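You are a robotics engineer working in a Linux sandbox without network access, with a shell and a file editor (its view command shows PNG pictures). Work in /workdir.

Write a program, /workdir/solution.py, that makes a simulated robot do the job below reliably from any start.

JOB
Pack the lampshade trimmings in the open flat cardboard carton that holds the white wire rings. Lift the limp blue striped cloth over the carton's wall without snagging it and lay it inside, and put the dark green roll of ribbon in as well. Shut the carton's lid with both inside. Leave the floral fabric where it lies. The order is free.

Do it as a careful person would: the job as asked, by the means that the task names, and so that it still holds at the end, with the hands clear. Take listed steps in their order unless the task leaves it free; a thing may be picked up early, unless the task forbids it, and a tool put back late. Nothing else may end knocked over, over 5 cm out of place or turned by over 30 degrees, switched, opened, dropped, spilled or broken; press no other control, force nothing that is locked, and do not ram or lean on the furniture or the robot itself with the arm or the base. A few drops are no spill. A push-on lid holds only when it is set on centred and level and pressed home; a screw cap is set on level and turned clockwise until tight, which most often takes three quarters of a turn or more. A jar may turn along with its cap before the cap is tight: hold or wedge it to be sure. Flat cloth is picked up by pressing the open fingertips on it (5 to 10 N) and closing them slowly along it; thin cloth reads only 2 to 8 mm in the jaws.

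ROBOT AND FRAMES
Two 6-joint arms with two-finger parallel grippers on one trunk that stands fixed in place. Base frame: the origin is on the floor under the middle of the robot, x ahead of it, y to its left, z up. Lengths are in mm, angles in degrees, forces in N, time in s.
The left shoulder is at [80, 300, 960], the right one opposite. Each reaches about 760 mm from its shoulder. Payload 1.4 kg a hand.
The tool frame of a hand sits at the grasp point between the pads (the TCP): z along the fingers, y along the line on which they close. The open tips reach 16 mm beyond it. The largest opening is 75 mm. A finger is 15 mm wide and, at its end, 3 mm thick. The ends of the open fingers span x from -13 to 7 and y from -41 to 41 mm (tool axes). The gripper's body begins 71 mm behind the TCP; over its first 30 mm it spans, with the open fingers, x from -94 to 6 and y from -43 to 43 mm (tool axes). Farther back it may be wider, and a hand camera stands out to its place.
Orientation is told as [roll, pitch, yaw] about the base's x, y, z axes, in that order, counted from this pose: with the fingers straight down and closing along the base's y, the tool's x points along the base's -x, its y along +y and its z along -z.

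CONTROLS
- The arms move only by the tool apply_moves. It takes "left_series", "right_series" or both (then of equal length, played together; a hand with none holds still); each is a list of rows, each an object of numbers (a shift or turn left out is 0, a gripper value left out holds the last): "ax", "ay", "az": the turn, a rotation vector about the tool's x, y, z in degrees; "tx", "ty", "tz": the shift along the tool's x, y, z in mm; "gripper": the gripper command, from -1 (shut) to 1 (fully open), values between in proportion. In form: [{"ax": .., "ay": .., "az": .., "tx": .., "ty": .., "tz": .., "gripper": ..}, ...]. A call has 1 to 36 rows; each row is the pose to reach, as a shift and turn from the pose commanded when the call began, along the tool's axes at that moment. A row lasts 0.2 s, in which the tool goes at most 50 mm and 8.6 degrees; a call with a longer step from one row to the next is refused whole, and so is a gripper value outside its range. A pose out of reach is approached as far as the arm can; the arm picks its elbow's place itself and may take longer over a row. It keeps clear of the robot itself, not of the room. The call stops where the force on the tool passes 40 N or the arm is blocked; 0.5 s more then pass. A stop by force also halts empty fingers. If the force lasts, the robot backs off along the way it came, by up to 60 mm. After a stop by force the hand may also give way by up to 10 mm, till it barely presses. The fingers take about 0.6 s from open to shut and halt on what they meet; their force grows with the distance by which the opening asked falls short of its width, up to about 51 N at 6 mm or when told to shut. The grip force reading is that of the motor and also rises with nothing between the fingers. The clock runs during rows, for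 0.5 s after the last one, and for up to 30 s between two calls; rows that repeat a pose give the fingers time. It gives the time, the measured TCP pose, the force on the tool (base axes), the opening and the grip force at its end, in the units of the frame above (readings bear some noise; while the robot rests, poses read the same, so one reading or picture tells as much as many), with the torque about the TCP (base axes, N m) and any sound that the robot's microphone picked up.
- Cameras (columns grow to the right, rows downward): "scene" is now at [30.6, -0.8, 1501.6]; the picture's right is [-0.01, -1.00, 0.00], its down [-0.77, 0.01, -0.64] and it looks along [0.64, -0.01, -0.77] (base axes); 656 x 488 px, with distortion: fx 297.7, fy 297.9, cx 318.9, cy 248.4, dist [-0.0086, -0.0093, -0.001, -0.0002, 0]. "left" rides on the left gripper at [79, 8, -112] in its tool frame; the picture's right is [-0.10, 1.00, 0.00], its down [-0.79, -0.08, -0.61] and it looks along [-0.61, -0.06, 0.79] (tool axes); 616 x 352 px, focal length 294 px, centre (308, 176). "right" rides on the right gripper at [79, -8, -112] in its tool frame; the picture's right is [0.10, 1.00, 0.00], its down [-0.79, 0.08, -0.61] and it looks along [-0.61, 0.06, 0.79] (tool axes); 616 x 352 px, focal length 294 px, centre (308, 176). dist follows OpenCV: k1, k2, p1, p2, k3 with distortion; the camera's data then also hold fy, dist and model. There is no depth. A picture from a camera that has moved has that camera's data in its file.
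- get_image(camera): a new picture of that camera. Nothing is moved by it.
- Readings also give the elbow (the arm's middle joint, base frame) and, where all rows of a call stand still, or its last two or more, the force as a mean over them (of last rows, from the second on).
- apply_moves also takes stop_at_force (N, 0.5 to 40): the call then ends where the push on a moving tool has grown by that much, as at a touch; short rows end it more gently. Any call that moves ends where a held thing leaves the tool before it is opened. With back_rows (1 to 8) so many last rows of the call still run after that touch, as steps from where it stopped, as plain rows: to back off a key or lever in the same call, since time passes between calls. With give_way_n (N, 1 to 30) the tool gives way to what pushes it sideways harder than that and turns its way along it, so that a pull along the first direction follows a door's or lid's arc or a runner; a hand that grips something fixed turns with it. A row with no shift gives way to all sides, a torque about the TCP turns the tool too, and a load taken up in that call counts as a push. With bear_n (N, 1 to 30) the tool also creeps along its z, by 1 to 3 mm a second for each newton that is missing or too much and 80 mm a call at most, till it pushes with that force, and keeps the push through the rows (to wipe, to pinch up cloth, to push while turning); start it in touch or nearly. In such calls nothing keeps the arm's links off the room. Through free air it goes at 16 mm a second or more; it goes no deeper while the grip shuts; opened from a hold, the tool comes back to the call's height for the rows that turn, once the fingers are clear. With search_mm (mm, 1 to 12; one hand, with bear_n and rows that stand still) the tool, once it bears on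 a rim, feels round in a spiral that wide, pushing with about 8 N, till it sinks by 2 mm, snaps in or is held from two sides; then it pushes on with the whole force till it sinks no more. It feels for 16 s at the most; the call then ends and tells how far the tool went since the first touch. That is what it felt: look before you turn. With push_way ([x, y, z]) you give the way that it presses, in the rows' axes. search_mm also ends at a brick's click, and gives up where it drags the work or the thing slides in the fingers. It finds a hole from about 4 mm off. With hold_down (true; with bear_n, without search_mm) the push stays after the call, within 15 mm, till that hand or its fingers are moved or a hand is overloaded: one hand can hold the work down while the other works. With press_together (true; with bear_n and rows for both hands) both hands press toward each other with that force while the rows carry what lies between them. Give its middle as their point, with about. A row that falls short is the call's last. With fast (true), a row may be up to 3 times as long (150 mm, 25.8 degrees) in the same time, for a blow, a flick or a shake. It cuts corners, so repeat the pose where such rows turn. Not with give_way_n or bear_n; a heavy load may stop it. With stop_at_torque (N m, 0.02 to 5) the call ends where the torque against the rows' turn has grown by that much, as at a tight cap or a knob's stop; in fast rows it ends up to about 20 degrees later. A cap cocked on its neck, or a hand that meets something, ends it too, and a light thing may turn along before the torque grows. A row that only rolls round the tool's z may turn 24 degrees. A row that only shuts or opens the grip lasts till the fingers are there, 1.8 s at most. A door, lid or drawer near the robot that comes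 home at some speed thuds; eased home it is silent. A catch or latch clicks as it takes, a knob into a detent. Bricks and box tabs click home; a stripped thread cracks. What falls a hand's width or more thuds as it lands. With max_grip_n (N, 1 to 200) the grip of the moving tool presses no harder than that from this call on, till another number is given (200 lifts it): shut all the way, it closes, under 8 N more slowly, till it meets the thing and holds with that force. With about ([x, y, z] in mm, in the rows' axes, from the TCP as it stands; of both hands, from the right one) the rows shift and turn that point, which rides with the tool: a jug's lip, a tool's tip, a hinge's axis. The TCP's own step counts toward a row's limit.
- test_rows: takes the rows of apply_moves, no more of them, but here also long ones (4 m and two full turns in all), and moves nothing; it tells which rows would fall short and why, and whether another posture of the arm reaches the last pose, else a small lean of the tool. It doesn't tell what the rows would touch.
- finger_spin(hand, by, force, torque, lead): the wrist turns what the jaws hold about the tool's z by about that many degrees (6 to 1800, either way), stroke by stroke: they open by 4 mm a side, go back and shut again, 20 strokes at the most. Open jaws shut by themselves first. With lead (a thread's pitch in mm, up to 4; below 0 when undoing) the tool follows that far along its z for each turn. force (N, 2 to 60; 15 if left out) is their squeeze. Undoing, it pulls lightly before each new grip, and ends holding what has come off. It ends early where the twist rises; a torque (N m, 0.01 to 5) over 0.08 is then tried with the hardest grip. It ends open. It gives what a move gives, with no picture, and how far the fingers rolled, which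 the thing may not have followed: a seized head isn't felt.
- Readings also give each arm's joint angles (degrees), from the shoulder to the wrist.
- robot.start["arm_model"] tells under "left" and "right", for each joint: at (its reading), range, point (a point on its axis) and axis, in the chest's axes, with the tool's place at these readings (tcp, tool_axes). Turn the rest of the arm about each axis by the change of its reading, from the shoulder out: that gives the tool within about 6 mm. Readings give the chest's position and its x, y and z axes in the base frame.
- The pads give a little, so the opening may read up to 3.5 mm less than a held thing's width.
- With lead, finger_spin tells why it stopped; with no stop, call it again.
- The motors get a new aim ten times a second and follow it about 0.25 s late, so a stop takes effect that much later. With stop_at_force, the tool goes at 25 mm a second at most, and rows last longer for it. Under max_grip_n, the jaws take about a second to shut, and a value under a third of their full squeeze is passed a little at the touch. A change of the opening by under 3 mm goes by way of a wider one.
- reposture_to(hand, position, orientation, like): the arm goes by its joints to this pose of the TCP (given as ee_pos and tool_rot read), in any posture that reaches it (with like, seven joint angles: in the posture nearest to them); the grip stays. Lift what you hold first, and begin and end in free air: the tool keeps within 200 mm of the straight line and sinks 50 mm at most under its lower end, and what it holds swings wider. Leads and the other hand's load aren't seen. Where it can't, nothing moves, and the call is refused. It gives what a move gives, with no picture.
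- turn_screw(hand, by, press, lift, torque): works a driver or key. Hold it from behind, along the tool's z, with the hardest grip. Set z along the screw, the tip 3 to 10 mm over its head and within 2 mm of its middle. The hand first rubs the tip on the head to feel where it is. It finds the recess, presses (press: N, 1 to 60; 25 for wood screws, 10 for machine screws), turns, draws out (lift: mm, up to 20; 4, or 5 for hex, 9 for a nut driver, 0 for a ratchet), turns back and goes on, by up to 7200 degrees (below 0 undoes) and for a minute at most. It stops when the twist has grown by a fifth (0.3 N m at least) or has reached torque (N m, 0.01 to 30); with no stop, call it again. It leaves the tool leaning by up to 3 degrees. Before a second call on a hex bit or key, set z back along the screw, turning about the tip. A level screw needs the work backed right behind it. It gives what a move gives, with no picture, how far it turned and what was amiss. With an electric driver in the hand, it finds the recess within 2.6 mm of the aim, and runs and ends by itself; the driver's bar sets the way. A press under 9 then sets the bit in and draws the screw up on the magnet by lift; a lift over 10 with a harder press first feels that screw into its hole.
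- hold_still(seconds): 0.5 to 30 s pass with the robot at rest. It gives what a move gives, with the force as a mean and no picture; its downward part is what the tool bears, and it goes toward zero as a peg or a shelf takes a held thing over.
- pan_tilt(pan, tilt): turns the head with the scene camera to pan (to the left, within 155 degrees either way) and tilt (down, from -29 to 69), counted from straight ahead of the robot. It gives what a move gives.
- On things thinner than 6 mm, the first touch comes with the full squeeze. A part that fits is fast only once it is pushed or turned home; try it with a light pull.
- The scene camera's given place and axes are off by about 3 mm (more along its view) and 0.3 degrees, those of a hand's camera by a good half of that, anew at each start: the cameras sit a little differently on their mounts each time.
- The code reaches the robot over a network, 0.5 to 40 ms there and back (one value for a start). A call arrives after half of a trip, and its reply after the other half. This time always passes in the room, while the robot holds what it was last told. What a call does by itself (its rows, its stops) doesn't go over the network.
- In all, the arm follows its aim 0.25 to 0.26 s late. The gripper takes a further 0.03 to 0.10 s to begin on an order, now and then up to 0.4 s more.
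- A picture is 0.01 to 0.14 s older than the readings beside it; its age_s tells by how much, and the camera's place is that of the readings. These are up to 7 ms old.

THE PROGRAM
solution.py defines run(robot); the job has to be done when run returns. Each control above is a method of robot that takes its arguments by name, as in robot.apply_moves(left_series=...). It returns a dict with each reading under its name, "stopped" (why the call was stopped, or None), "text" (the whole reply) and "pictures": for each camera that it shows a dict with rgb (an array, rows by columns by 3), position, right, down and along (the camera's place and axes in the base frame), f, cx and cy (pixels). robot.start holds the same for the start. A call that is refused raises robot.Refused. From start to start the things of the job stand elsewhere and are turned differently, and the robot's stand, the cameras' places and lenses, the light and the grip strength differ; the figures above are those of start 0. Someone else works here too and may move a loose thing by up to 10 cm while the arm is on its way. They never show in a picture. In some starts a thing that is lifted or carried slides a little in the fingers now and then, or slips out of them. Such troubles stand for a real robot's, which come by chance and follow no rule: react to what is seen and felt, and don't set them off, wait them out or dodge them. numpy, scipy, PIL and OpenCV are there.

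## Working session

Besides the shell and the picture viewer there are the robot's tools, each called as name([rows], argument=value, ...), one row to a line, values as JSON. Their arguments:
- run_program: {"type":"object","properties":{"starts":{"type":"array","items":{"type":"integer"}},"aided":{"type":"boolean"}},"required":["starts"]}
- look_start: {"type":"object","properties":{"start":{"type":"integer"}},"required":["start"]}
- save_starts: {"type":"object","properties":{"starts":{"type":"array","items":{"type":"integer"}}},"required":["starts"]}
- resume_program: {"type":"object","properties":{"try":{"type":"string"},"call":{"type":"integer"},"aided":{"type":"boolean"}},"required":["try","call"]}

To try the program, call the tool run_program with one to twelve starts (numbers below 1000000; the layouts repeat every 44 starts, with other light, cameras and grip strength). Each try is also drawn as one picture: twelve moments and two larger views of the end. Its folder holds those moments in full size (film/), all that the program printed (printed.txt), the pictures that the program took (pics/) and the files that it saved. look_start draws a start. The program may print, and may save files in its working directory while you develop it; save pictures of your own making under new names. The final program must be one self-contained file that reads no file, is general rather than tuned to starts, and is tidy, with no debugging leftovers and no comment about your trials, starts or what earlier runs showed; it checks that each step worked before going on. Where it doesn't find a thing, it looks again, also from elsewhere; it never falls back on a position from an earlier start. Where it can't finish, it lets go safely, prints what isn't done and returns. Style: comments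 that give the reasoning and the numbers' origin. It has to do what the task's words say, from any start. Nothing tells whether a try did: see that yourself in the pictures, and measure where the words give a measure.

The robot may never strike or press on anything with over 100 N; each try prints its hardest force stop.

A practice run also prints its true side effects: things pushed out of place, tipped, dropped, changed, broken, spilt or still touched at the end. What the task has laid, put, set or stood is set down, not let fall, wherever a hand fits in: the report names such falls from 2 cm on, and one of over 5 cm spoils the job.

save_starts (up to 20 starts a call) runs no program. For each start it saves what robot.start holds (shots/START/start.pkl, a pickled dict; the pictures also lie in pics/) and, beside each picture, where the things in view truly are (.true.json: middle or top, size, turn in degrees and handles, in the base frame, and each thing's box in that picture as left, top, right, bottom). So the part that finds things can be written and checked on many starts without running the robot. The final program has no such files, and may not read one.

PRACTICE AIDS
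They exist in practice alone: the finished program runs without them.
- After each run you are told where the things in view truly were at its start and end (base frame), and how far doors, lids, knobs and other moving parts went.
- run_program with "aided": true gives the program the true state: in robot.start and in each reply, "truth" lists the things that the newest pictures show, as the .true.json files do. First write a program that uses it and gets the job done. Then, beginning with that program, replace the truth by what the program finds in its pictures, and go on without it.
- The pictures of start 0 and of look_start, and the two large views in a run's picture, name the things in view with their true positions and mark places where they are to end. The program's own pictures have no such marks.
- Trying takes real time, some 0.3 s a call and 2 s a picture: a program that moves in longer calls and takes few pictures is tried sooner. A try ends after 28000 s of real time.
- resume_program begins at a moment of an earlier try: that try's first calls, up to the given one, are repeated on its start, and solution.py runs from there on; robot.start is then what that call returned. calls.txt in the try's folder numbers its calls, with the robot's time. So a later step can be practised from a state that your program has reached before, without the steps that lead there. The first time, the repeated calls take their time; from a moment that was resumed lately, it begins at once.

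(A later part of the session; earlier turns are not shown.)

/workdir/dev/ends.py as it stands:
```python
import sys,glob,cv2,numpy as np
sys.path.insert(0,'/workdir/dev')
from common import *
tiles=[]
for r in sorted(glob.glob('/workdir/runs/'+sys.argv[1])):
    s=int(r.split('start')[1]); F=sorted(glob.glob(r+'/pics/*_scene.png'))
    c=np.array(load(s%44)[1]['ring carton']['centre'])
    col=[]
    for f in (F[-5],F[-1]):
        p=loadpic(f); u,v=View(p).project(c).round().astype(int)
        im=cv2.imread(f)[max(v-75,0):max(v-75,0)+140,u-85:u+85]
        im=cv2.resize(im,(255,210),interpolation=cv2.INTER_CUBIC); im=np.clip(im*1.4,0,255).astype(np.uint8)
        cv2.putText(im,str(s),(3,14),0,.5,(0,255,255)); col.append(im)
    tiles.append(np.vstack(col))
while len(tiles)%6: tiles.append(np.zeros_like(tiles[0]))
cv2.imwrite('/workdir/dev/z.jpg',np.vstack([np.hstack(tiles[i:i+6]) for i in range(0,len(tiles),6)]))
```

View /workdir/dev/z.jpg

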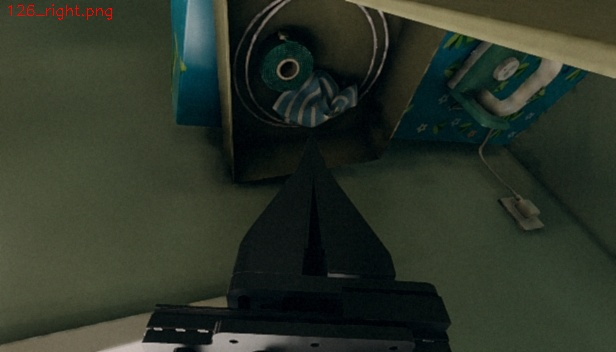

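run_program(starts=[1041,1042,1043,1044,1045,1046,1047,1048,1049,1050,1051])

```text
start 1041: the program ran to its end; ended at 156 s after 84 calls; force stops 0; side effects: none; picture: runs/027_start1041/film.png
truly, at the start (base frame, mm): ribbon roll middle [317.0, 69.0, 786.0], turned 159.0 degrees; ring carton middle [590.0, -71.0, 798.0], turned -39.0 degrees; striped rag middle [483.0, 204.0, 788.0], its own corners [[428.0, 187.0, 773.0], [434.0, 160.0, 798.0], [543.0, 116.0, 782.0], [440.0, 216.0, 782.0]], 27% lying open; ring carton lid middle [700.0, 62.0, 972.0], turned to 105.1 degrees (shut 0.0, open 120.0); wool pressing mat middle [346.0, 347.0, 766.0], turned -45.0 degrees; floral fabric piece middle [250.0, 387.0, 773.0], its own corners [[28.0, 411.0, 772.0], [278.0, 186.0, 772.0], [451.0, 357.0, 780.0], [203.0, 581.0, 772.0]], 100% lying open; iron rest middle [566.0, 368.0, 779.0], turned 135.0 degrees; wire ring middle [584.0, -69.0, 765.0], turned 141.0 degrees; wire ring middle [599.0, -74.0, 768.0], turned -177.0 degrees; iron dial middle [769.0, 192.0, 807.0], turned to 0.0 degrees (shut 0.0, open 240.0); craft iron middle [758.0, 204.0, 817.0], turned 132.0 degrees; small spray bottle trigger middle [672.0, 614.0, 940.0], turned to -0.0 degrees (shut 0.0, open 20.0); small spray bottle middle [700.0, 601.0, 872.0], turned -25.0 degrees
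truly, at the end (base frame, mm): ring carton middle [590.0, -72.0, 798.0], turned -39.0 degrees; striped rag middle [616.0, -62.0, 781.0], its own corners [[639.0, -6.0, 764.0], [589.0, -5.0, 766.0], [546.0, -75.0, 765.0], [631.0, -9.0, 770.0]], 25% lying open; ring carton lid middle [587.0, -76.0, 838.0], turned to -0.0 degrees (shut 0.0, open 120.0); floral fabric piece middle [250.0, 387.0, 773.0], its own corners [[28.0, 411.0, 772.0], [278.0, 186.0, 772.0], [451.0, 357.0, 780.0], [203.0, 581.0, 772.0]], 100% lying open; wool pressing mat middle [346.0, 347.0, 766.0], turned -45.0 degrees; iron rest middle [566.0, 368.0, 779.0], turned 135.0 degrees
truly, parts that move: ring carton lid turns from 0 (shut) to 120 (open) degrees: 105.1 at the start, -0 to 105.1 on the way, -0 at the end; iron dial turns from 0 (shut) to 240 (open) degrees: 0 at the start, 0 to 0 on the way, 0 at the end; small spray bottle trigger turns from 0 (shut) to 20 (open) degrees: -0 at the start, -0 to -0 on the way, -0 at the end
The roll and the cloth are in the carton, and its lid is shut.

start 1042: the program ran to its end; ended at 187 s after 100 calls; force stops 0; side effects: none; picture: runs/027_start1042/film.png
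truly, at the start (base frame, mm): ribbon roll middle [301.0, 54.0, 786.0], turned 77.0 degrees; ring carton middle [594.0, -37.0, 798.0], turned -44.0 degrees; striped rag middle [413.0, 204.0, 788.0], its own corners [[357.0, 187.0, 773.0], [364.0, 160.0, 798.0], [472.0, 116.0, 782.0], [369.0, 216.0, 782.0]], 27% lying open; ring carton lid middle [714.0, 88.0, 972.0], turned to 105.1 degrees (shut 0.0, open 120.0); iron rest middle [495.0, 368.0, 779.0], turned 135.0 degrees; wool pressing mat middle [276.0, 347.0, 766.0], turned -45.0 degrees; floral fabric piece middle [180.0, 387.0, 773.0], its own corners [[-43.0, 411.0, 772.0], [207.0, 186.0, 772.0], [381.0, 357.0, 780.0], [133.0, 581.0, 772.0]], 100% lying open; iron dial middle [700.0, 191.0, 807.0], turned to 0.0 degrees (shut 0.0, open 240.0); craft iron middle [689.0, 203.0, 817.0], turned 132.0 degrees; small spray bottle middle [629.0, 601.0, 872.0], turned -25.0 degrees; wire ring middle [588.0, -34.0, 765.0], turned 136.0 degrees; wire ring middle [603.0, -41.0, 768.0], turned 178.0 degrees
truly, at the end (base frame, mm): ribbon roll middle [527.0, -65.0, 782.0], turned 53.0 degrees; ring carton middle [588.0, -30.0, 798.0], turned -44.0 degrees; striped rag middle [610.0, -19.0, 788.0], its own corners [[669.0, 13.0, 764.0], [581.0, 29.0, 764.0], [573.0, -28.0, 765.0], [581.0, 26.0, 766.0]], 22% lying open; ring carton lid middle [584.0, -34.0, 838.0], turned to -0.0 degrees (shut 0.0, open 120.0); floral fabric piece middle [180.0, 387.0, 773.0], its own corners [[-43.0, 411.0, 772.0], [208.0, 186.0, 772.0], [381.0, 357.0, 780.0], [133.0, 581.0, 772.0]], 100% lying open; wool pressing mat middle [276.0, 347.0, 766.0], turned -45.0 degrees; iron rest middle [495.0, 368.0, 779.0], turned 135.0 degrees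; small spray bottle trigger middle [602.0, 614.0, 940.0], turned to -0.0 degrees (shut 0.0, open 20.0); small spray bottle middle [629.0, 601.0, 872.0], turned -25.0 degrees
truly, parts that move: ring carton lid turns from 0 (shut) to 120 (open) degrees: 105.1 at the start, -0 to 105.4 on the way, -0 at the end; iron dial turns from 0 (shut) to 240 (open) degrees: 0 at the start, 0 to 0 on the way, 0 at the end; small spray bottle trigger turns from 0 (shut) to 20 (open) degrees: -0 at the start, -0 to -0 on the way, -0 at the end
Trying again: the ribbon roll is no longer where it was
The roll and the cloth are in the carton, and its lid is shut.

start 1043: the program ran to its end; ended at 172 s after 89 calls; force stops 0; side effects: none; picture: runs/027_start1043/film.png
truly, at the start (base frame, mm): ribbon roll middle [402.0, 37.0, 786.0], turned -48.0 degrees; ring carton middle [585.0, -97.0, 798.0], turned 113.0 degrees; striped rag middle [483.0, 204.0, 788.0], its own corners [[428.0, 187.0, 773.0], [434.0, 160.0, 798.0], [543.0, 116.0, 782.0], [440.0, 216.0, 782.0]], 27% lying open; ring carton lid middle [426.0, -165.0, 972.0], turned to 105.1 degrees (shut 0.0, open 120.0); wool pressing mat middle [346.0, 347.0, 766.0], turned -45.0 degrees; floral fabric piece middle [250.0, 387.0, 773.0], its own corners [[28.0, 411.0, 772.0], [278.0, 186.0, 772.0], [451.0, 357.0, 780.0], [203.0, 581.0, 772.0]], 100% lying open; iron rest middle [566.0, 368.0, 779.0], turned 135.0 degrees; iron dial middle [771.0, 191.0, 807.0], turned to 0.0 degrees (shut 0.0, open 240.0); craft iron middle [760.0, 203.0, 817.0], turned 132.0 degrees; wire ring middle [578.0, -90.0, 768.0], turned -25.0 degrees; small spray bottle trigger middle [672.0, 614.0, 940.0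], turned to -0.0 degrees (shut 0.0, open 20.0); wire ring middle [589.0, -101.0, 765.0], turned -67.0 degrees; small spray bottle middle [700.0, 601.0, 872.0], turned -25.0 degrees
truly, at the end (base frame, mm): ribbon roll middle [531.0, -30.0, 777.0], turned -37.0 degrees; ring carton middle [578.0, -70.0, 798.0], turned 119.0 degrees; striped rag middle [597.0, -68.0, 781.0], its own corners [[646.0, -28.0, 765.0], [590.0, -12.0, 764.0], [523.0, -78.0, 767.0], [627.0, -18.0, 784.0]], 24% lying open; ring carton lid middle [583.0, -67.0, 838.0], turned to -0.0 degrees (shut 0.0, open 120.0); floral fabric piece middle [250.0, 387.0, 773.0], its own corners [[28.0, 411.0, 772.0], [278.0, 186.0, 772.0], [451.0, 357.0, 780.0], [203.0, 581.0, 772.0]], 100% lying open; wool pressing mat middle [346.0, 347.0, 766.0], turned -45.0 degrees; iron rest middle [566.0, 368.0, 779.0], turned 135.0 degrees
truly, parts that move: ring carton lid turns from 0 (shut) to 120 (open) degrees: 105.1 at the start, -0 to 106.1 on the way, -0 at the end; iron dial turns from 0 (shut) to 240 (open) degrees: 0 at the start, 0 to 0 on the way, 0 at the end; small spray bottle trigger turns from 0 (shut) to 20 (open) degrees: -0 at the start, -0 to -0 on the way, -0 at the end
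The roll and the cloth are in the carton, and its lid is shut.

start 1044: the program ran to its end; ended at 162 s after 78 calls; force stops 0; side effects: none; picture: runs/027_start1044/film.png
truly, at the start (base frame, mm): ribbon roll middle [346.0, 35.0, 786.0], turned -77.0 degrees; ring carton middle [590.0, -144.0, 798.0], turned 122.0 degrees; striped rag middle [483.0, 134.0, 788.0], its own corners [[428.0, 116.0, 773.0], [434.0, 89.0, 798.0], [543.0, 45.0, 782.0], [440.0, 145.0, 782.0]], 27% lying open; ring carton lid middle [444.0, -235.0, 972.0], turned to 105.1 degrees (shut 0.0, open 120.0); wool pressing mat middle [346.0, 276.0, 766.0], turned -45.0 degrees; floral fabric piece middle [250.0, 316.0, 773.0], its own corners [[28.0, 341.0, 772.0], [278.0, 115.0, 772.0], [451.0, 286.0, 780.0], [203.0, 511.0, 772.0]], 100% lying open; iron rest middle [566.0, 297.0, 779.0], turned 135.0 degrees; small spray bottle middle [700.0, 530.0, 872.0], turned -25.0 degrees; wire ring middle [583.0, -138.0, 768.0], turned -16.0 degrees; wire ring middle [595.0, -147.0, 765.0], turned -58.0 degrees; iron dial middle [769.0, 121.0, 807.0], turned to 0.0 degrees (shut 0.0, open 240.0); craft iron middle [758.0, 133.0, 817.0], turned 132.0 degrees
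truly, at the end (base frame, mm): ribbon roll middle [547.0, -127.0, 777.0], turned -81.0 degrees; ring carton middle [590.0, -144.0, 798.0], turned 122.0 degrees; striped rag middle [633.0, -147.0, 782.0], its own corners [[641.0, -108.0, 764.0], [601.0, -145.0, 764.0], [553.0, -150.0, 794.0], [628.0, -107.0, 764.0]], 27% lying open; ring carton lid middle [595.0, -141.0, 838.0], turned to -0.0 degrees (shut 0.0, open 120.0); floral fabric piece middle [250.0, 316.0, 773.0], its own corners [[28.0, 341.0, 772.0], [278.0, 115.0, 772.0], [452.0, 286.0, 780.0], [203.0, 511.0, 772.0]], 100% lying open; wool pressing mat middle [346.0, 276.0, 766.0], turned -45.0 degrees; iron rest middle [566.0, 297.0, 779.0], turned 135.0 degrees; small spray bottle trigger middle [672.0, 543.0, 940.0], turned to -0.0 degrees (shut 0.0, open 20.0); wire ring middle [583.0, -138.0, 768.0], turned -16.0 degrees; wire ring middle [595.0, -147.0, 765.0], turned -58.0 degrees
truly, parts that move: ring carton lid turns from 0 (shut) to 120 (open) degrees: 105.1 at the start, -0 to 105.2 on the way, -0 at the end; iron dial turns from 0 (shut) to 240 (open) degrees: 0 at the start, 0 to 0 on the way, 0 at the end; small spray bottle trigger turns from 0 (shut) to 20 (open) degrees: -0 at the start, -0 to -0 on the way, -0 at the end
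The roll and the cloth are in the carton, and its lid is shut.

start 1045: the program ran to its end; ended at 224 s after 111 calls; force stops 0; side effects: none; picture: runs/027_start1045/film.png
truly, at the start (base frame, mm): ribbon roll middle [266.0, 98.0, 786.0], turned -52.0 degrees; ring carton middle [549.0, -56.0, 798.0], turned 47.0 degrees; striped rag middle [413.0, 204.0, 788.0], its own corners [[357.0, 187.0, 773.0], [364.0, 160.0, 798.0], [472.0, 116.0, 782.0], [369.0, 216.0, 782.0]], 27% lying open; ring carton lid middle [424.0, 63.0, 972.0], turned to 105.1 degrees (shut 0.0, open 120.0); iron rest middle [495.0, 368.0, 779.0], turned 135.0 degrees; wool pressing mat middle [276.0, 347.0, 766.0], turned -45.0 degrees; floral fabric piece middle [180.0, 387.0, 773.0], its own corners [[-43.0, 411.0, 772.0], [207.0, 186.0, 772.0], [381.0, 357.0, 780.0], [133.0, 581.0, 772.0]], 100% lying open; craft iron middle [688.0, 204.0, 817.0], turned 132.0 degrees; wire ring middle [547.0, -62.0, 765.0], turned -134.0 degrees; wire ring middle [553.0, -47.0, 768.0], turned -92.0 degrees; small spray bottle middle [629.0, 601.0, 872.0], turned -25.0 degrees
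truly, at the end (base frame, mm): ring carton middle [550.0, -56.0, 798.0], turned 47.0 degrees; striped rag middle [593.0, -66.0, 782.0], its own corners [[622.0, -95.0, 765.0], [607.0, -29.0, 764.0], [521.0, -94.0, 765.0], [592.0, -43.0, 764.0]], 24% lying open; ring carton lid middle [553.0, -59.0, 838.0], turned to -0.0 degrees (shut 0.0, open 120.0); floral fabric piece middle [180.0, 387.0, 773.0], its own corners [[-43.0, 411.0, 772.0], [208.0, 186.0, 772.0], [381.0, 357.0, 780.0], [133.0, 581.0, 772.0]], 100% lying open; wool pressing mat middle [276.0, 347.0, 766.0], turned -45.0 degrees; iron rest middle [495.0, 368.0, 779.0], turned 135.0 degrees; small spray bottle trigger middle [602.0, 614.0, 940.0], turned to -0.0 degrees (shut 0.0, open 20.0); small spray bottle middle [629.0, 601.0, 872.0], turned -25.0 degrees
truly, parts that move: ring carton lid turns from 0 (shut) to 120 (open) degrees: 105.1 at the start, -0 to 105.1 on the way, -0 at the end; small spray bottle trigger turns from 0 (shut) to 20 (open) degrees: -0 at the start, -0 to -0 on the way, -0 at the end; iron dial turns from 0 (shut) to 240 (open) degrees: 0 at the start, 0 to 0 on the way, 0 at the end
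Trying again: the ribbon roll is no longer where it was
The roll and the cloth are in the carton, and its lid is shut.

start 1046: the program ran to its end; ended at 154 s after 84 calls; force stops 0; side effects: none; picture: runs/027_start1046/film.png
truly, at the start (base frame, mm): ribbon roll middle [281.0, 161.0, 786.0], turned 37.0 degrees; ring carton middle [573.0, 64.0, 798.0], turned -36.0 degrees; striped rag middle [413.0, 275.0, 788.0], its own corners [[357.0, 257.0, 773.0], [364.0, 231.0, 798.0], [472.0, 187.0, 782.0], [369.0, 287.0, 782.0]], 27% lying open; ring carton lid middle [676.0, 203.0, 972.0], turned to 105.1 degrees (shut 0.0, open 120.0); iron rest middle [495.0, 439.0, 779.0], turned 135.0 degrees; wool pressing mat middle [276.0, 417.0, 766.0], turned -45.0 degrees; floral fabric piece middle [180.0, 458.0, 773.0], its own corners [[-43.0, 482.0, 772.0], [207.0, 257.0, 772.0], [381.0, 427.0, 780.0], [133.0, 652.0, 772.0]], 100% lying open; wire ring middle [567.0, 65.0, 765.0], turned 143.0 degrees; wire ring middle [582.0, 61.0, 768.0], turned -175.0 degrees; craft iron middle [688.0, 275.0, 817.0], turned 132.0 degrees; small spray bottle middle [629.0, 672.0, 872.0], turned -25.0 degrees
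truly, at the end (base frame, mm): ribbon roll middle [502.0, 90.0, 781.0], turned 43.0 degrees; ring carton middle [574.0, 63.0, 798.0], turned -36.0 degrees; striped rag middle [591.0, 94.0, 783.0], its own corners [[564.0, 94.0, 766.0], [571.0, 24.0, 777.0], [661.0, 109.0, 764.0], [547.0, 72.0, 775.0]], 22% lying open; ring carton lid middle [571.0, 59.0, 838.0], turned to -0.0 degrees (shut 0.0, open 120.0); wool pressing mat middle [276.0, 417.0, 766.0], turned -45.0 degrees; floral fabric piece middle [180.0, 458.0, 773.0], its own corners [[-43.0, 482.0, 772.0], [207.0, 257.0, 772.0], [381.0, 427.0, 780.0], [133.0, 652.0, 772.0]], 100% lying open; iron rest middle [495.0, 439.0, 779.0], turned 135.0 degrees; small spray bottle trigger middle [602.0, 685.0, 940.0], turned to -0.0 degrees (shut 0.0, open 20.0)
truly, parts that move: ring carton lid turns from 0 (shut) to 120 (open) degrees: 105.1 at the start, -0 to 105.2 on the way, -0 at the end; small spray bottle trigger turns from 0 (shut) to 20 (open) degrees: -0 at the start, -0 to -0 on the way, -0 at the end; iron dial turns from 0 (shut) to 240 (open) degrees: 0 at the start, 0 to 0 on the way, 0 at the end
The roll and the cloth are in the carton, and its lid is shut.

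start 1047: the program ran to its end; ended at 160 s after 82 calls; force stops 0; side effects: none; picture: runs/027_start1047/film.png
truly, at the start (base frame, mm): ribbon roll middle [395.0, 8.0, 786.0], turned -55.0 degrees; ring carton middle [583.0, -148.0, 798.0], turned 36.0 degrees; striped rag middle [483.0, 134.0, 788.0], its own corners [[428.0, 116.0, 773.0], [434.0, 89.0, 798.0], [543.0, 45.0, 782.0], [440.0, 145.0, 782.0]], 27% lying open; ring carton lid middle [480.0, -9.0, 972.0], turned to 105.1 degrees (shut 0.0, open 120.0); wool pressing mat middle [346.0, 276.0, 766.0], turned -45.0 degrees; floral fabric piece middle [250.0, 316.0, 773.0], its own corners [[28.0, 341.0, 772.0], [278.0, 115.0, 772.0], [451.0, 286.0, 780.0], [203.0, 511.0, 772.0]], 100% lying open; iron rest middle [566.0, 297.0, 779.0], turned 135.0 degrees; wire ring middle [579.0, -154.0, 765.0], turned -144.0 degrees; wire ring middle [588.0, -141.0, 768.0], turned -102.0 degrees; small spray bottle middle [700.0, 530.0, 872.0], turned -25.0 degrees; iron dial middle [770.0, 121.0, 807.0], turned to 0.0 degrees (shut 0.0, open 240.0); craft iron middle [759.0, 133.0, 817.0], turned 132.0 degrees
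truly, at the end (base frame, mm): ring carton middle [583.0, -148.0, 798.0], turned 36.0 degrees; striped rag middle [564.0, -140.0, 780.0], its own corners [[503.0, -132.0, 764.0], [531.0, -198.0, 778.0], [547.0, -167.0, 764.0], [521.0, -138.0, 799.0]], 22% lying open; ring carton lid middle [586.0, -153.0, 838.0], turned to -0.0 degrees (shut 0.0, open 120.0); floral fabric piece middle [250.0, 316.0, 773.0], its own corners [[28.0, 341.0, 772.0], [278.0, 115.0, 772.0], [451.0, 286.0, 780.0], [203.0, 511.0, 772.0]], 100% lying open; wool pressing mat middle [346.0, 276.0, 766.0], turned -45.0 degrees; stiffener bottle middle [-1.0, 624.0, 844.0], turned -70.0 degrees; iron rest middle [566.0, 297.0, 779.0], turned 135.0 degrees; small spray bottle trigger middle [672.0, 543.0, 940.0], turned to -0.0 degrees (shut 0.0, open 20.0)
truly, parts that move: ring carton lid turns from 0 (shut) to 120 (open) degrees: 105.1 at the start, -0 to 105.1 on the way, -0 at the end; iron dial turns from 0 (shut) to 240 (open) degrees: 0 at the start, 0 to 0 on the way, 0 at the end; small spray bottle trigger turns from 0 (shut) to 20 (open) degrees: -0 at the start, -0 to -0 on the way, -0 at the end
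The roll and the cloth are in the carton, and its lid is shut.

start 1048: the program ran to its end; ended at 189 s after 102 calls; force stops 0; side effects: none; picture: runs/027_start1048/film.png
truly, at the start (base frame, mm): ribbon roll middle [223.0, 101.0, 786.0], turned 0.0 degrees; ring carton middle [565.0, -79.0, 798.0], turned -51.0 degrees; striped rag middle [413.0, 204.0, 788.0], its own corners [[357.0, 187.0, 773.0], [364.0, 160.0, 798.0], [472.0, 116.0, 782.0], [369.0, 216.0, 782.0]], 27% lying open; ring carton lid middle [698.0, 30.0, 972.0], turned to 104.8 degrees (shut 0.0, open 120.0); iron rest middle [495.0, 368.0, 779.0], turned 135.0 degrees; wool pressing mat middle [276.0, 347.0, 766.0], turned -45.0 degrees; floral fabric piece middle [180.0, 387.0, 773.0], its own corners [[-43.0, 411.0, 772.0], [207.0, 186.0, 772.0], [381.0, 357.0, 780.0], [133.0, 581.0, 772.0]], 100% lying open; iron dial middle [699.0, 192.0, 807.0], turned to 0.0 degrees (shut 0.0, open 240.0); craft iron middle [688.0, 204.0, 817.0], turned 132.0 degrees; wire ring middle [560.0, -76.0, 765.0], turned 129.0 degrees; wire ring middle [570.0, -82.0, 768.0], turned 169.0 degrees; small spray bottle middle [629.0, 601.0, 872.0], turned -25.0 degrees
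truly, at the end (base frame, mm): ring carton middle [538.0, -52.0, 798.0], turned -51.0 degrees; striped rag middle [531.0, -66.0, 781.0], its own corners [[511.0, -130.0, 764.0], [563.0, -135.0, 793.0], [613.0, -16.0, 765.0], [490.0, -97.0, 773.0]], 28% lying open; ring carton lid middle [534.0, -55.0, 838.0], turned to -0.0 degrees (shut 0.0, open 120.0); floral fabric piece middle [180.0, 387.0, 773.0], its own corners [[-43.0, 411.0, 772.0], [207.0, 186.0, 772.0], [381.0, 357.0, 780.0], [133.0, 581.0, 772.0]], 100% lying open; wool pressing mat middle [276.0, 347.0, 766.0], turned -45.0 degrees; iron rest middle [495.0, 368.0, 779.0], turned 135.0 degrees; small spray bottle trigger middle [602.0, 614.0, 940.0], turned to -0.0 degrees (shut 0.0, open 20.0); small spray bottle middle [629.0, 601.0, 872.0], turned -25.0 degrees; wire ring middle [534.0, -48.0, 765.0], turned 129.0 degrees; wire ring middle [543.0, -55.0, 768.0], turned 168.0 degrees; stiffener bottle middle [-72.0, 694.0, 844.0], turned -70.0 degrees
truly, parts that move: ring carton lid turns from 0 (shut) to 120 (open) degrees: 104.8 at the start, -0 to 105.4 on the way, -0 at the end; iron dial turns from 0 (shut) to 240 (open) degrees: 0 at the start, 0 to 0 on the way, 0 at the end; small spray bottle trigger turns from 0 (shut) to 20 (open) degrees: -0 at the start, -0 to -0 on the way, -0 at the end
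The roll and the cloth are in the carton, and its lid is shut.

start 1049: the program ran to its end; ended at 166 s after 89 calls; force stops 0; side effects: none; picture: runs/027_start1049/film.png
truly, at the start (base frame, mm): ribbon roll middle [370.0, 45.0, 786.0], turned -163.0 degrees; ring carton middle [573.0, -114.0, 798.0], turned -50.0 degrees; striped rag middle [483.0, 204.0, 788.0], its own corners [[428.0, 187.0, 773.0], [434.0, 160.0, 798.0], [543.0, 116.0, 782.0], [440.0, 216.0, 782.0]], 27% lying open; ring carton lid middle [706.0, -3.0, 972.0], turned to 105.1 degrees (shut 0.0, open 120.0); wool pressing mat middle [346.0, 347.0, 766.0], turned -45.0 degrees; floral fabric piece middle [250.0, 387.0, 773.0], its own corners [[28.0, 411.0, 772.0], [278.0, 186.0, 772.0], [451.0, 357.0, 780.0], [203.0, 581.0, 772.0]], 100% lying open; iron rest middle [566.0, 368.0, 779.0], turned 135.0 degrees; wire ring middle [568.0, -111.0, 765.0], turned 130.0 degrees; wire ring middle [582.0, -118.0, 768.0], turned 172.0 degrees; iron dial middle [771.0, 191.0, 807.0], turned to 0.0 degrees (shut 0.0, open 240.0); craft iron middle [760.0, 203.0, 817.0], turned 132.0 degrees; small spray bottle trigger middle [672.0, 614.0, 940.0], turned to -0.0 degrees (shut 0.0, open 20.0); small spray bottle middle [700.0, 601.0, 872.0], turned -25.0 degrees
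truly, at the end (base frame, mm): ring carton middle [572.0, -112.0, 798.0], turned -50.0 degrees; striped rag middle [595.0, -105.0, 779.0], its own corners [[625.0, -59.0, 764.0], [588.0, -49.0, 764.0], [543.0, -58.0, 773.0], [612.0, -58.0, 782.0]], 24% lying open; ring carton lid middle [568.0, -115.0, 839.0], turned to 0.4 degrees (shut 0.0, open 120.0); floral fabric piece middle [250.0, 387.0, 773.0], its own corners [[28.0, 411.0, 772.0], [278.0, 186.0, 772.0], [451.0, 357.0, 780.0], [203.0, 581.0, 772.0]], 100% lying open; wool pressing mat middle [346.0, 347.0, 766.0], turned -45.0 degrees; iron rest middle [566.0, 368.0, 779.0], turned 135.0 degrees; wire ring middle [566.0, -108.0, 765.0], turned 130.0 degrees; wire ring middle [580.0, -116.0, 769.0], turned 172.0 degrees
truly, parts that move: ring carton lid turns from 0 (shut) to 120 (open) degrees: 105.1 at the start, 0.4 to 105.2 on the way, 0.4 at the end; iron dial turns from 0 (shut) to 240 (open) degrees: 0 at the start, 0 to 0 on the way, 0 at the end; small spray bottle trigger turns from 0 (shut) to 20 (open) degrees: -0 at the start, -0 to -0 on the way, -0 at the end
The roll and the cloth are in the carton, and its lid is shut.

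start 1050: the program ran to its end; ended at 150 s after 79 calls; force stops 0; side effects: none; picture: runs/027_start1050/film.png
truly, at the start (base frame, mm): ribbon roll middle [262.0, 64.0, 786.0], turned 72.0 degrees; ring carton middle [516.0, -49.0, 798.0], turned -45.0 degrees; striped rag middle [413.0, 204.0, 788.0], its own corners [[357.0, 187.0, 773.0], [364.0, 160.0, 798.0], [472.0, 116.0, 782.0], [369.0, 216.0, 782.0]], 27% lying open; ring carton lid middle [638.0, 73.0, 972.0], turned to 105.0 degrees (shut 0.0, open 120.0); iron rest middle [495.0, 368.0, 779.0], turned 135.0 degrees; wool pressing mat middle [276.0, 347.0, 766.0], turned -45.0 degrees; floral fabric piece middle [180.0, 387.0, 773.0], its own corners [[-43.0, 411.0, 772.0], [207.0, 186.0, 772.0], [381.0, 357.0, 780.0], [133.0, 581.0, 772.0]], 100% lying open; iron dial middle [699.0, 192.0, 807.0], turned to 0.0 degrees (shut 0.0, open 240.0); craft iron middle [688.0, 204.0, 817.0], turned 132.0 degrees; wire ring middle [511.0, -47.0, 765.0], turned 135.0 degrees; wire ring middle [522.0, -52.0, 768.0], turned 175.0 degrees; small spray bottle middle [629.0, 601.0, 872.0], turned -25.0 degrees
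truly, at the end (base frame, mm): ribbon roll middle [447.0, -80.0, 782.0], turned 38.0 degrees; ring carton middle [516.0, -49.0, 798.0], turned -45.0 degrees; striped rag middle [528.0, -30.0, 787.0], its own corners [[538.0, 18.0, 764.0], [477.0, 5.0, 768.0], [472.0, -109.0, 768.0], [506.0, 11.0, 782.0]], 25% lying open; ring carton lid middle [513.0, -53.0, 838.0], turned to -0.0 degrees (shut 0.0, open 120.0); floral fabric piece middle [180.0, 387.0, 773.0], its own corners [[-43.0, 411.0, 772.0], [208.0, 186.0, 772.0], [381.0, 357.0, 780.0], [133.0, 581.0, 772.0]], 100% lying open; wool pressing mat middle [276.0, 347.0, 766.0], turned -45.0 degrees; iron rest middle [495.0, 368.0, 779.0], turned 135.0 degrees; small spray bottle trigger middle [602.0, 614.0, 940.0], turned to -0.0 degrees (shut 0.0, open 20.0); wire ring middle [511.0, -47.0, 765.0], turned 135.0 degrees; small spray bottle middle [629.0, 601.0, 872.0], turned -25.0 degrees; wire ring middle [522.0, -52.0, 768.0], turned 175.0 degrees; stiffener bottle middle [-72.0, 694.0, 844.0], turned -70.0 degrees
truly, parts that move: ring carton lid turns from 0 (shut) to 120 (open) degrees: 105 at the start, -0 to 105.1 on the way, -0 at the end; iron dial turns from 0 (shut) to 240 (open) degrees: 0 at the start, 0 to 0 on the way, 0 at the end; small spray bottle trigger turns from 0 (shut) to 20 (open) degrees: -0 at the start, -0 to -0 on the way, -0 at the end
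The roll and the cloth are in the carton, and its lid is shut.

start 1051: the program ran to its end; ended at 200 s after 111 calls; force stops 0; side effects: none; picture: runs/027_start1051/film.png
truly, at the start (base frame, mm): ribbon roll middle [434.0, -51.0, 786.0], turned -31.0 degrees; ring carton middle [624.0, -247.0, 798.0], turned 139.0 degrees; striped rag middle [554.0, 63.0, 788.0], its own corners [[498.0, 45.0, 773.0], [505.0, 19.0, 798.0], [613.0, -26.0, 782.0], [511.0, 75.0, 782.0]], 27% lying open; ring carton lid middle [511.0, -379.0, 972.0], turned to 105.1 degrees (shut 0.0, open 120.0); floral fabric piece middle [321.0, 246.0, 773.0], its own corners [[98.0, 270.0, 772.0], [349.0, 44.0, 772.0], [522.0, 215.0, 780.0], [274.0, 440.0, 772.0]], 100% lying open; wool pressing mat middle [417.0, 205.0, 766.0], turned -45.0 degrees; wire ring middle [615.0, -244.0, 768.0], turned 1.0 degrees; iron rest middle [636.0, 226.0, 779.0], turned 135.0 degrees; wire ring middle [630.0, -250.0, 765.0], turned -41.0 degrees; small spray bottle trigger middle [743.0, 473.0, 940.0], turned to -0.0 degrees (shut 0.0, open 20.0); small spray bottle middle [771.0, 460.0, 872.0], turned -25.0 degrees
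truly, at the end (base frame, mm): ring carton middle [624.0, -247.0, 798.0], turned 139.0 degrees; striped rag middle [648.0, -250.0, 782.0], its own corners [[641.0, -263.0, 764.0], [577.0, -282.0, 771.0], [685.0, -251.0, 764.0], [590.0, -252.0, 786.0]], 23% lying open; ring carton lid middle [627.0, -244.0, 838.0], turned to -0.0 degrees (shut 0.0, open 120.0); floral fabric piece middle [321.0, 246.0, 773.0], its own corners [[98.0, 270.0, 772.0], [349.0, 44.0, 772.0], [522.0, 215.0, 780.0], [274.0, 440.0, 772.0]], 100% lying open; spare glue bottle middle [11.0, 576.0, 818.0], turned -67.0 degrees; wool pressing mat middle [417.0, 205.0, 766.0], turned -45.0 degrees
truly, parts that move: ring carton lid turns from 0 (shut) to 120 (open) degrees: 105.1 at the start, 0 to 105.3 on the way, -0 at the end; small spray bottle trigger turns from 0 (shut) to 20 (open) degrees: -0 at the start, -0 to -0 on the way, -0 at the end; iron dial turns from 0 (shut) to 240 (open) degrees: 0 at the start, 0 to 0 on the way, 0 at the end
Trying again: stopped in row 7 (right hand): the held thing left the tool; the commanded pose is now the measured one
The roll and the cloth are in the carton, and its lid is shut.
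```

```bash
cd /workdir && python3 dev/ends.py '027*'
```

```text
(no output)
```

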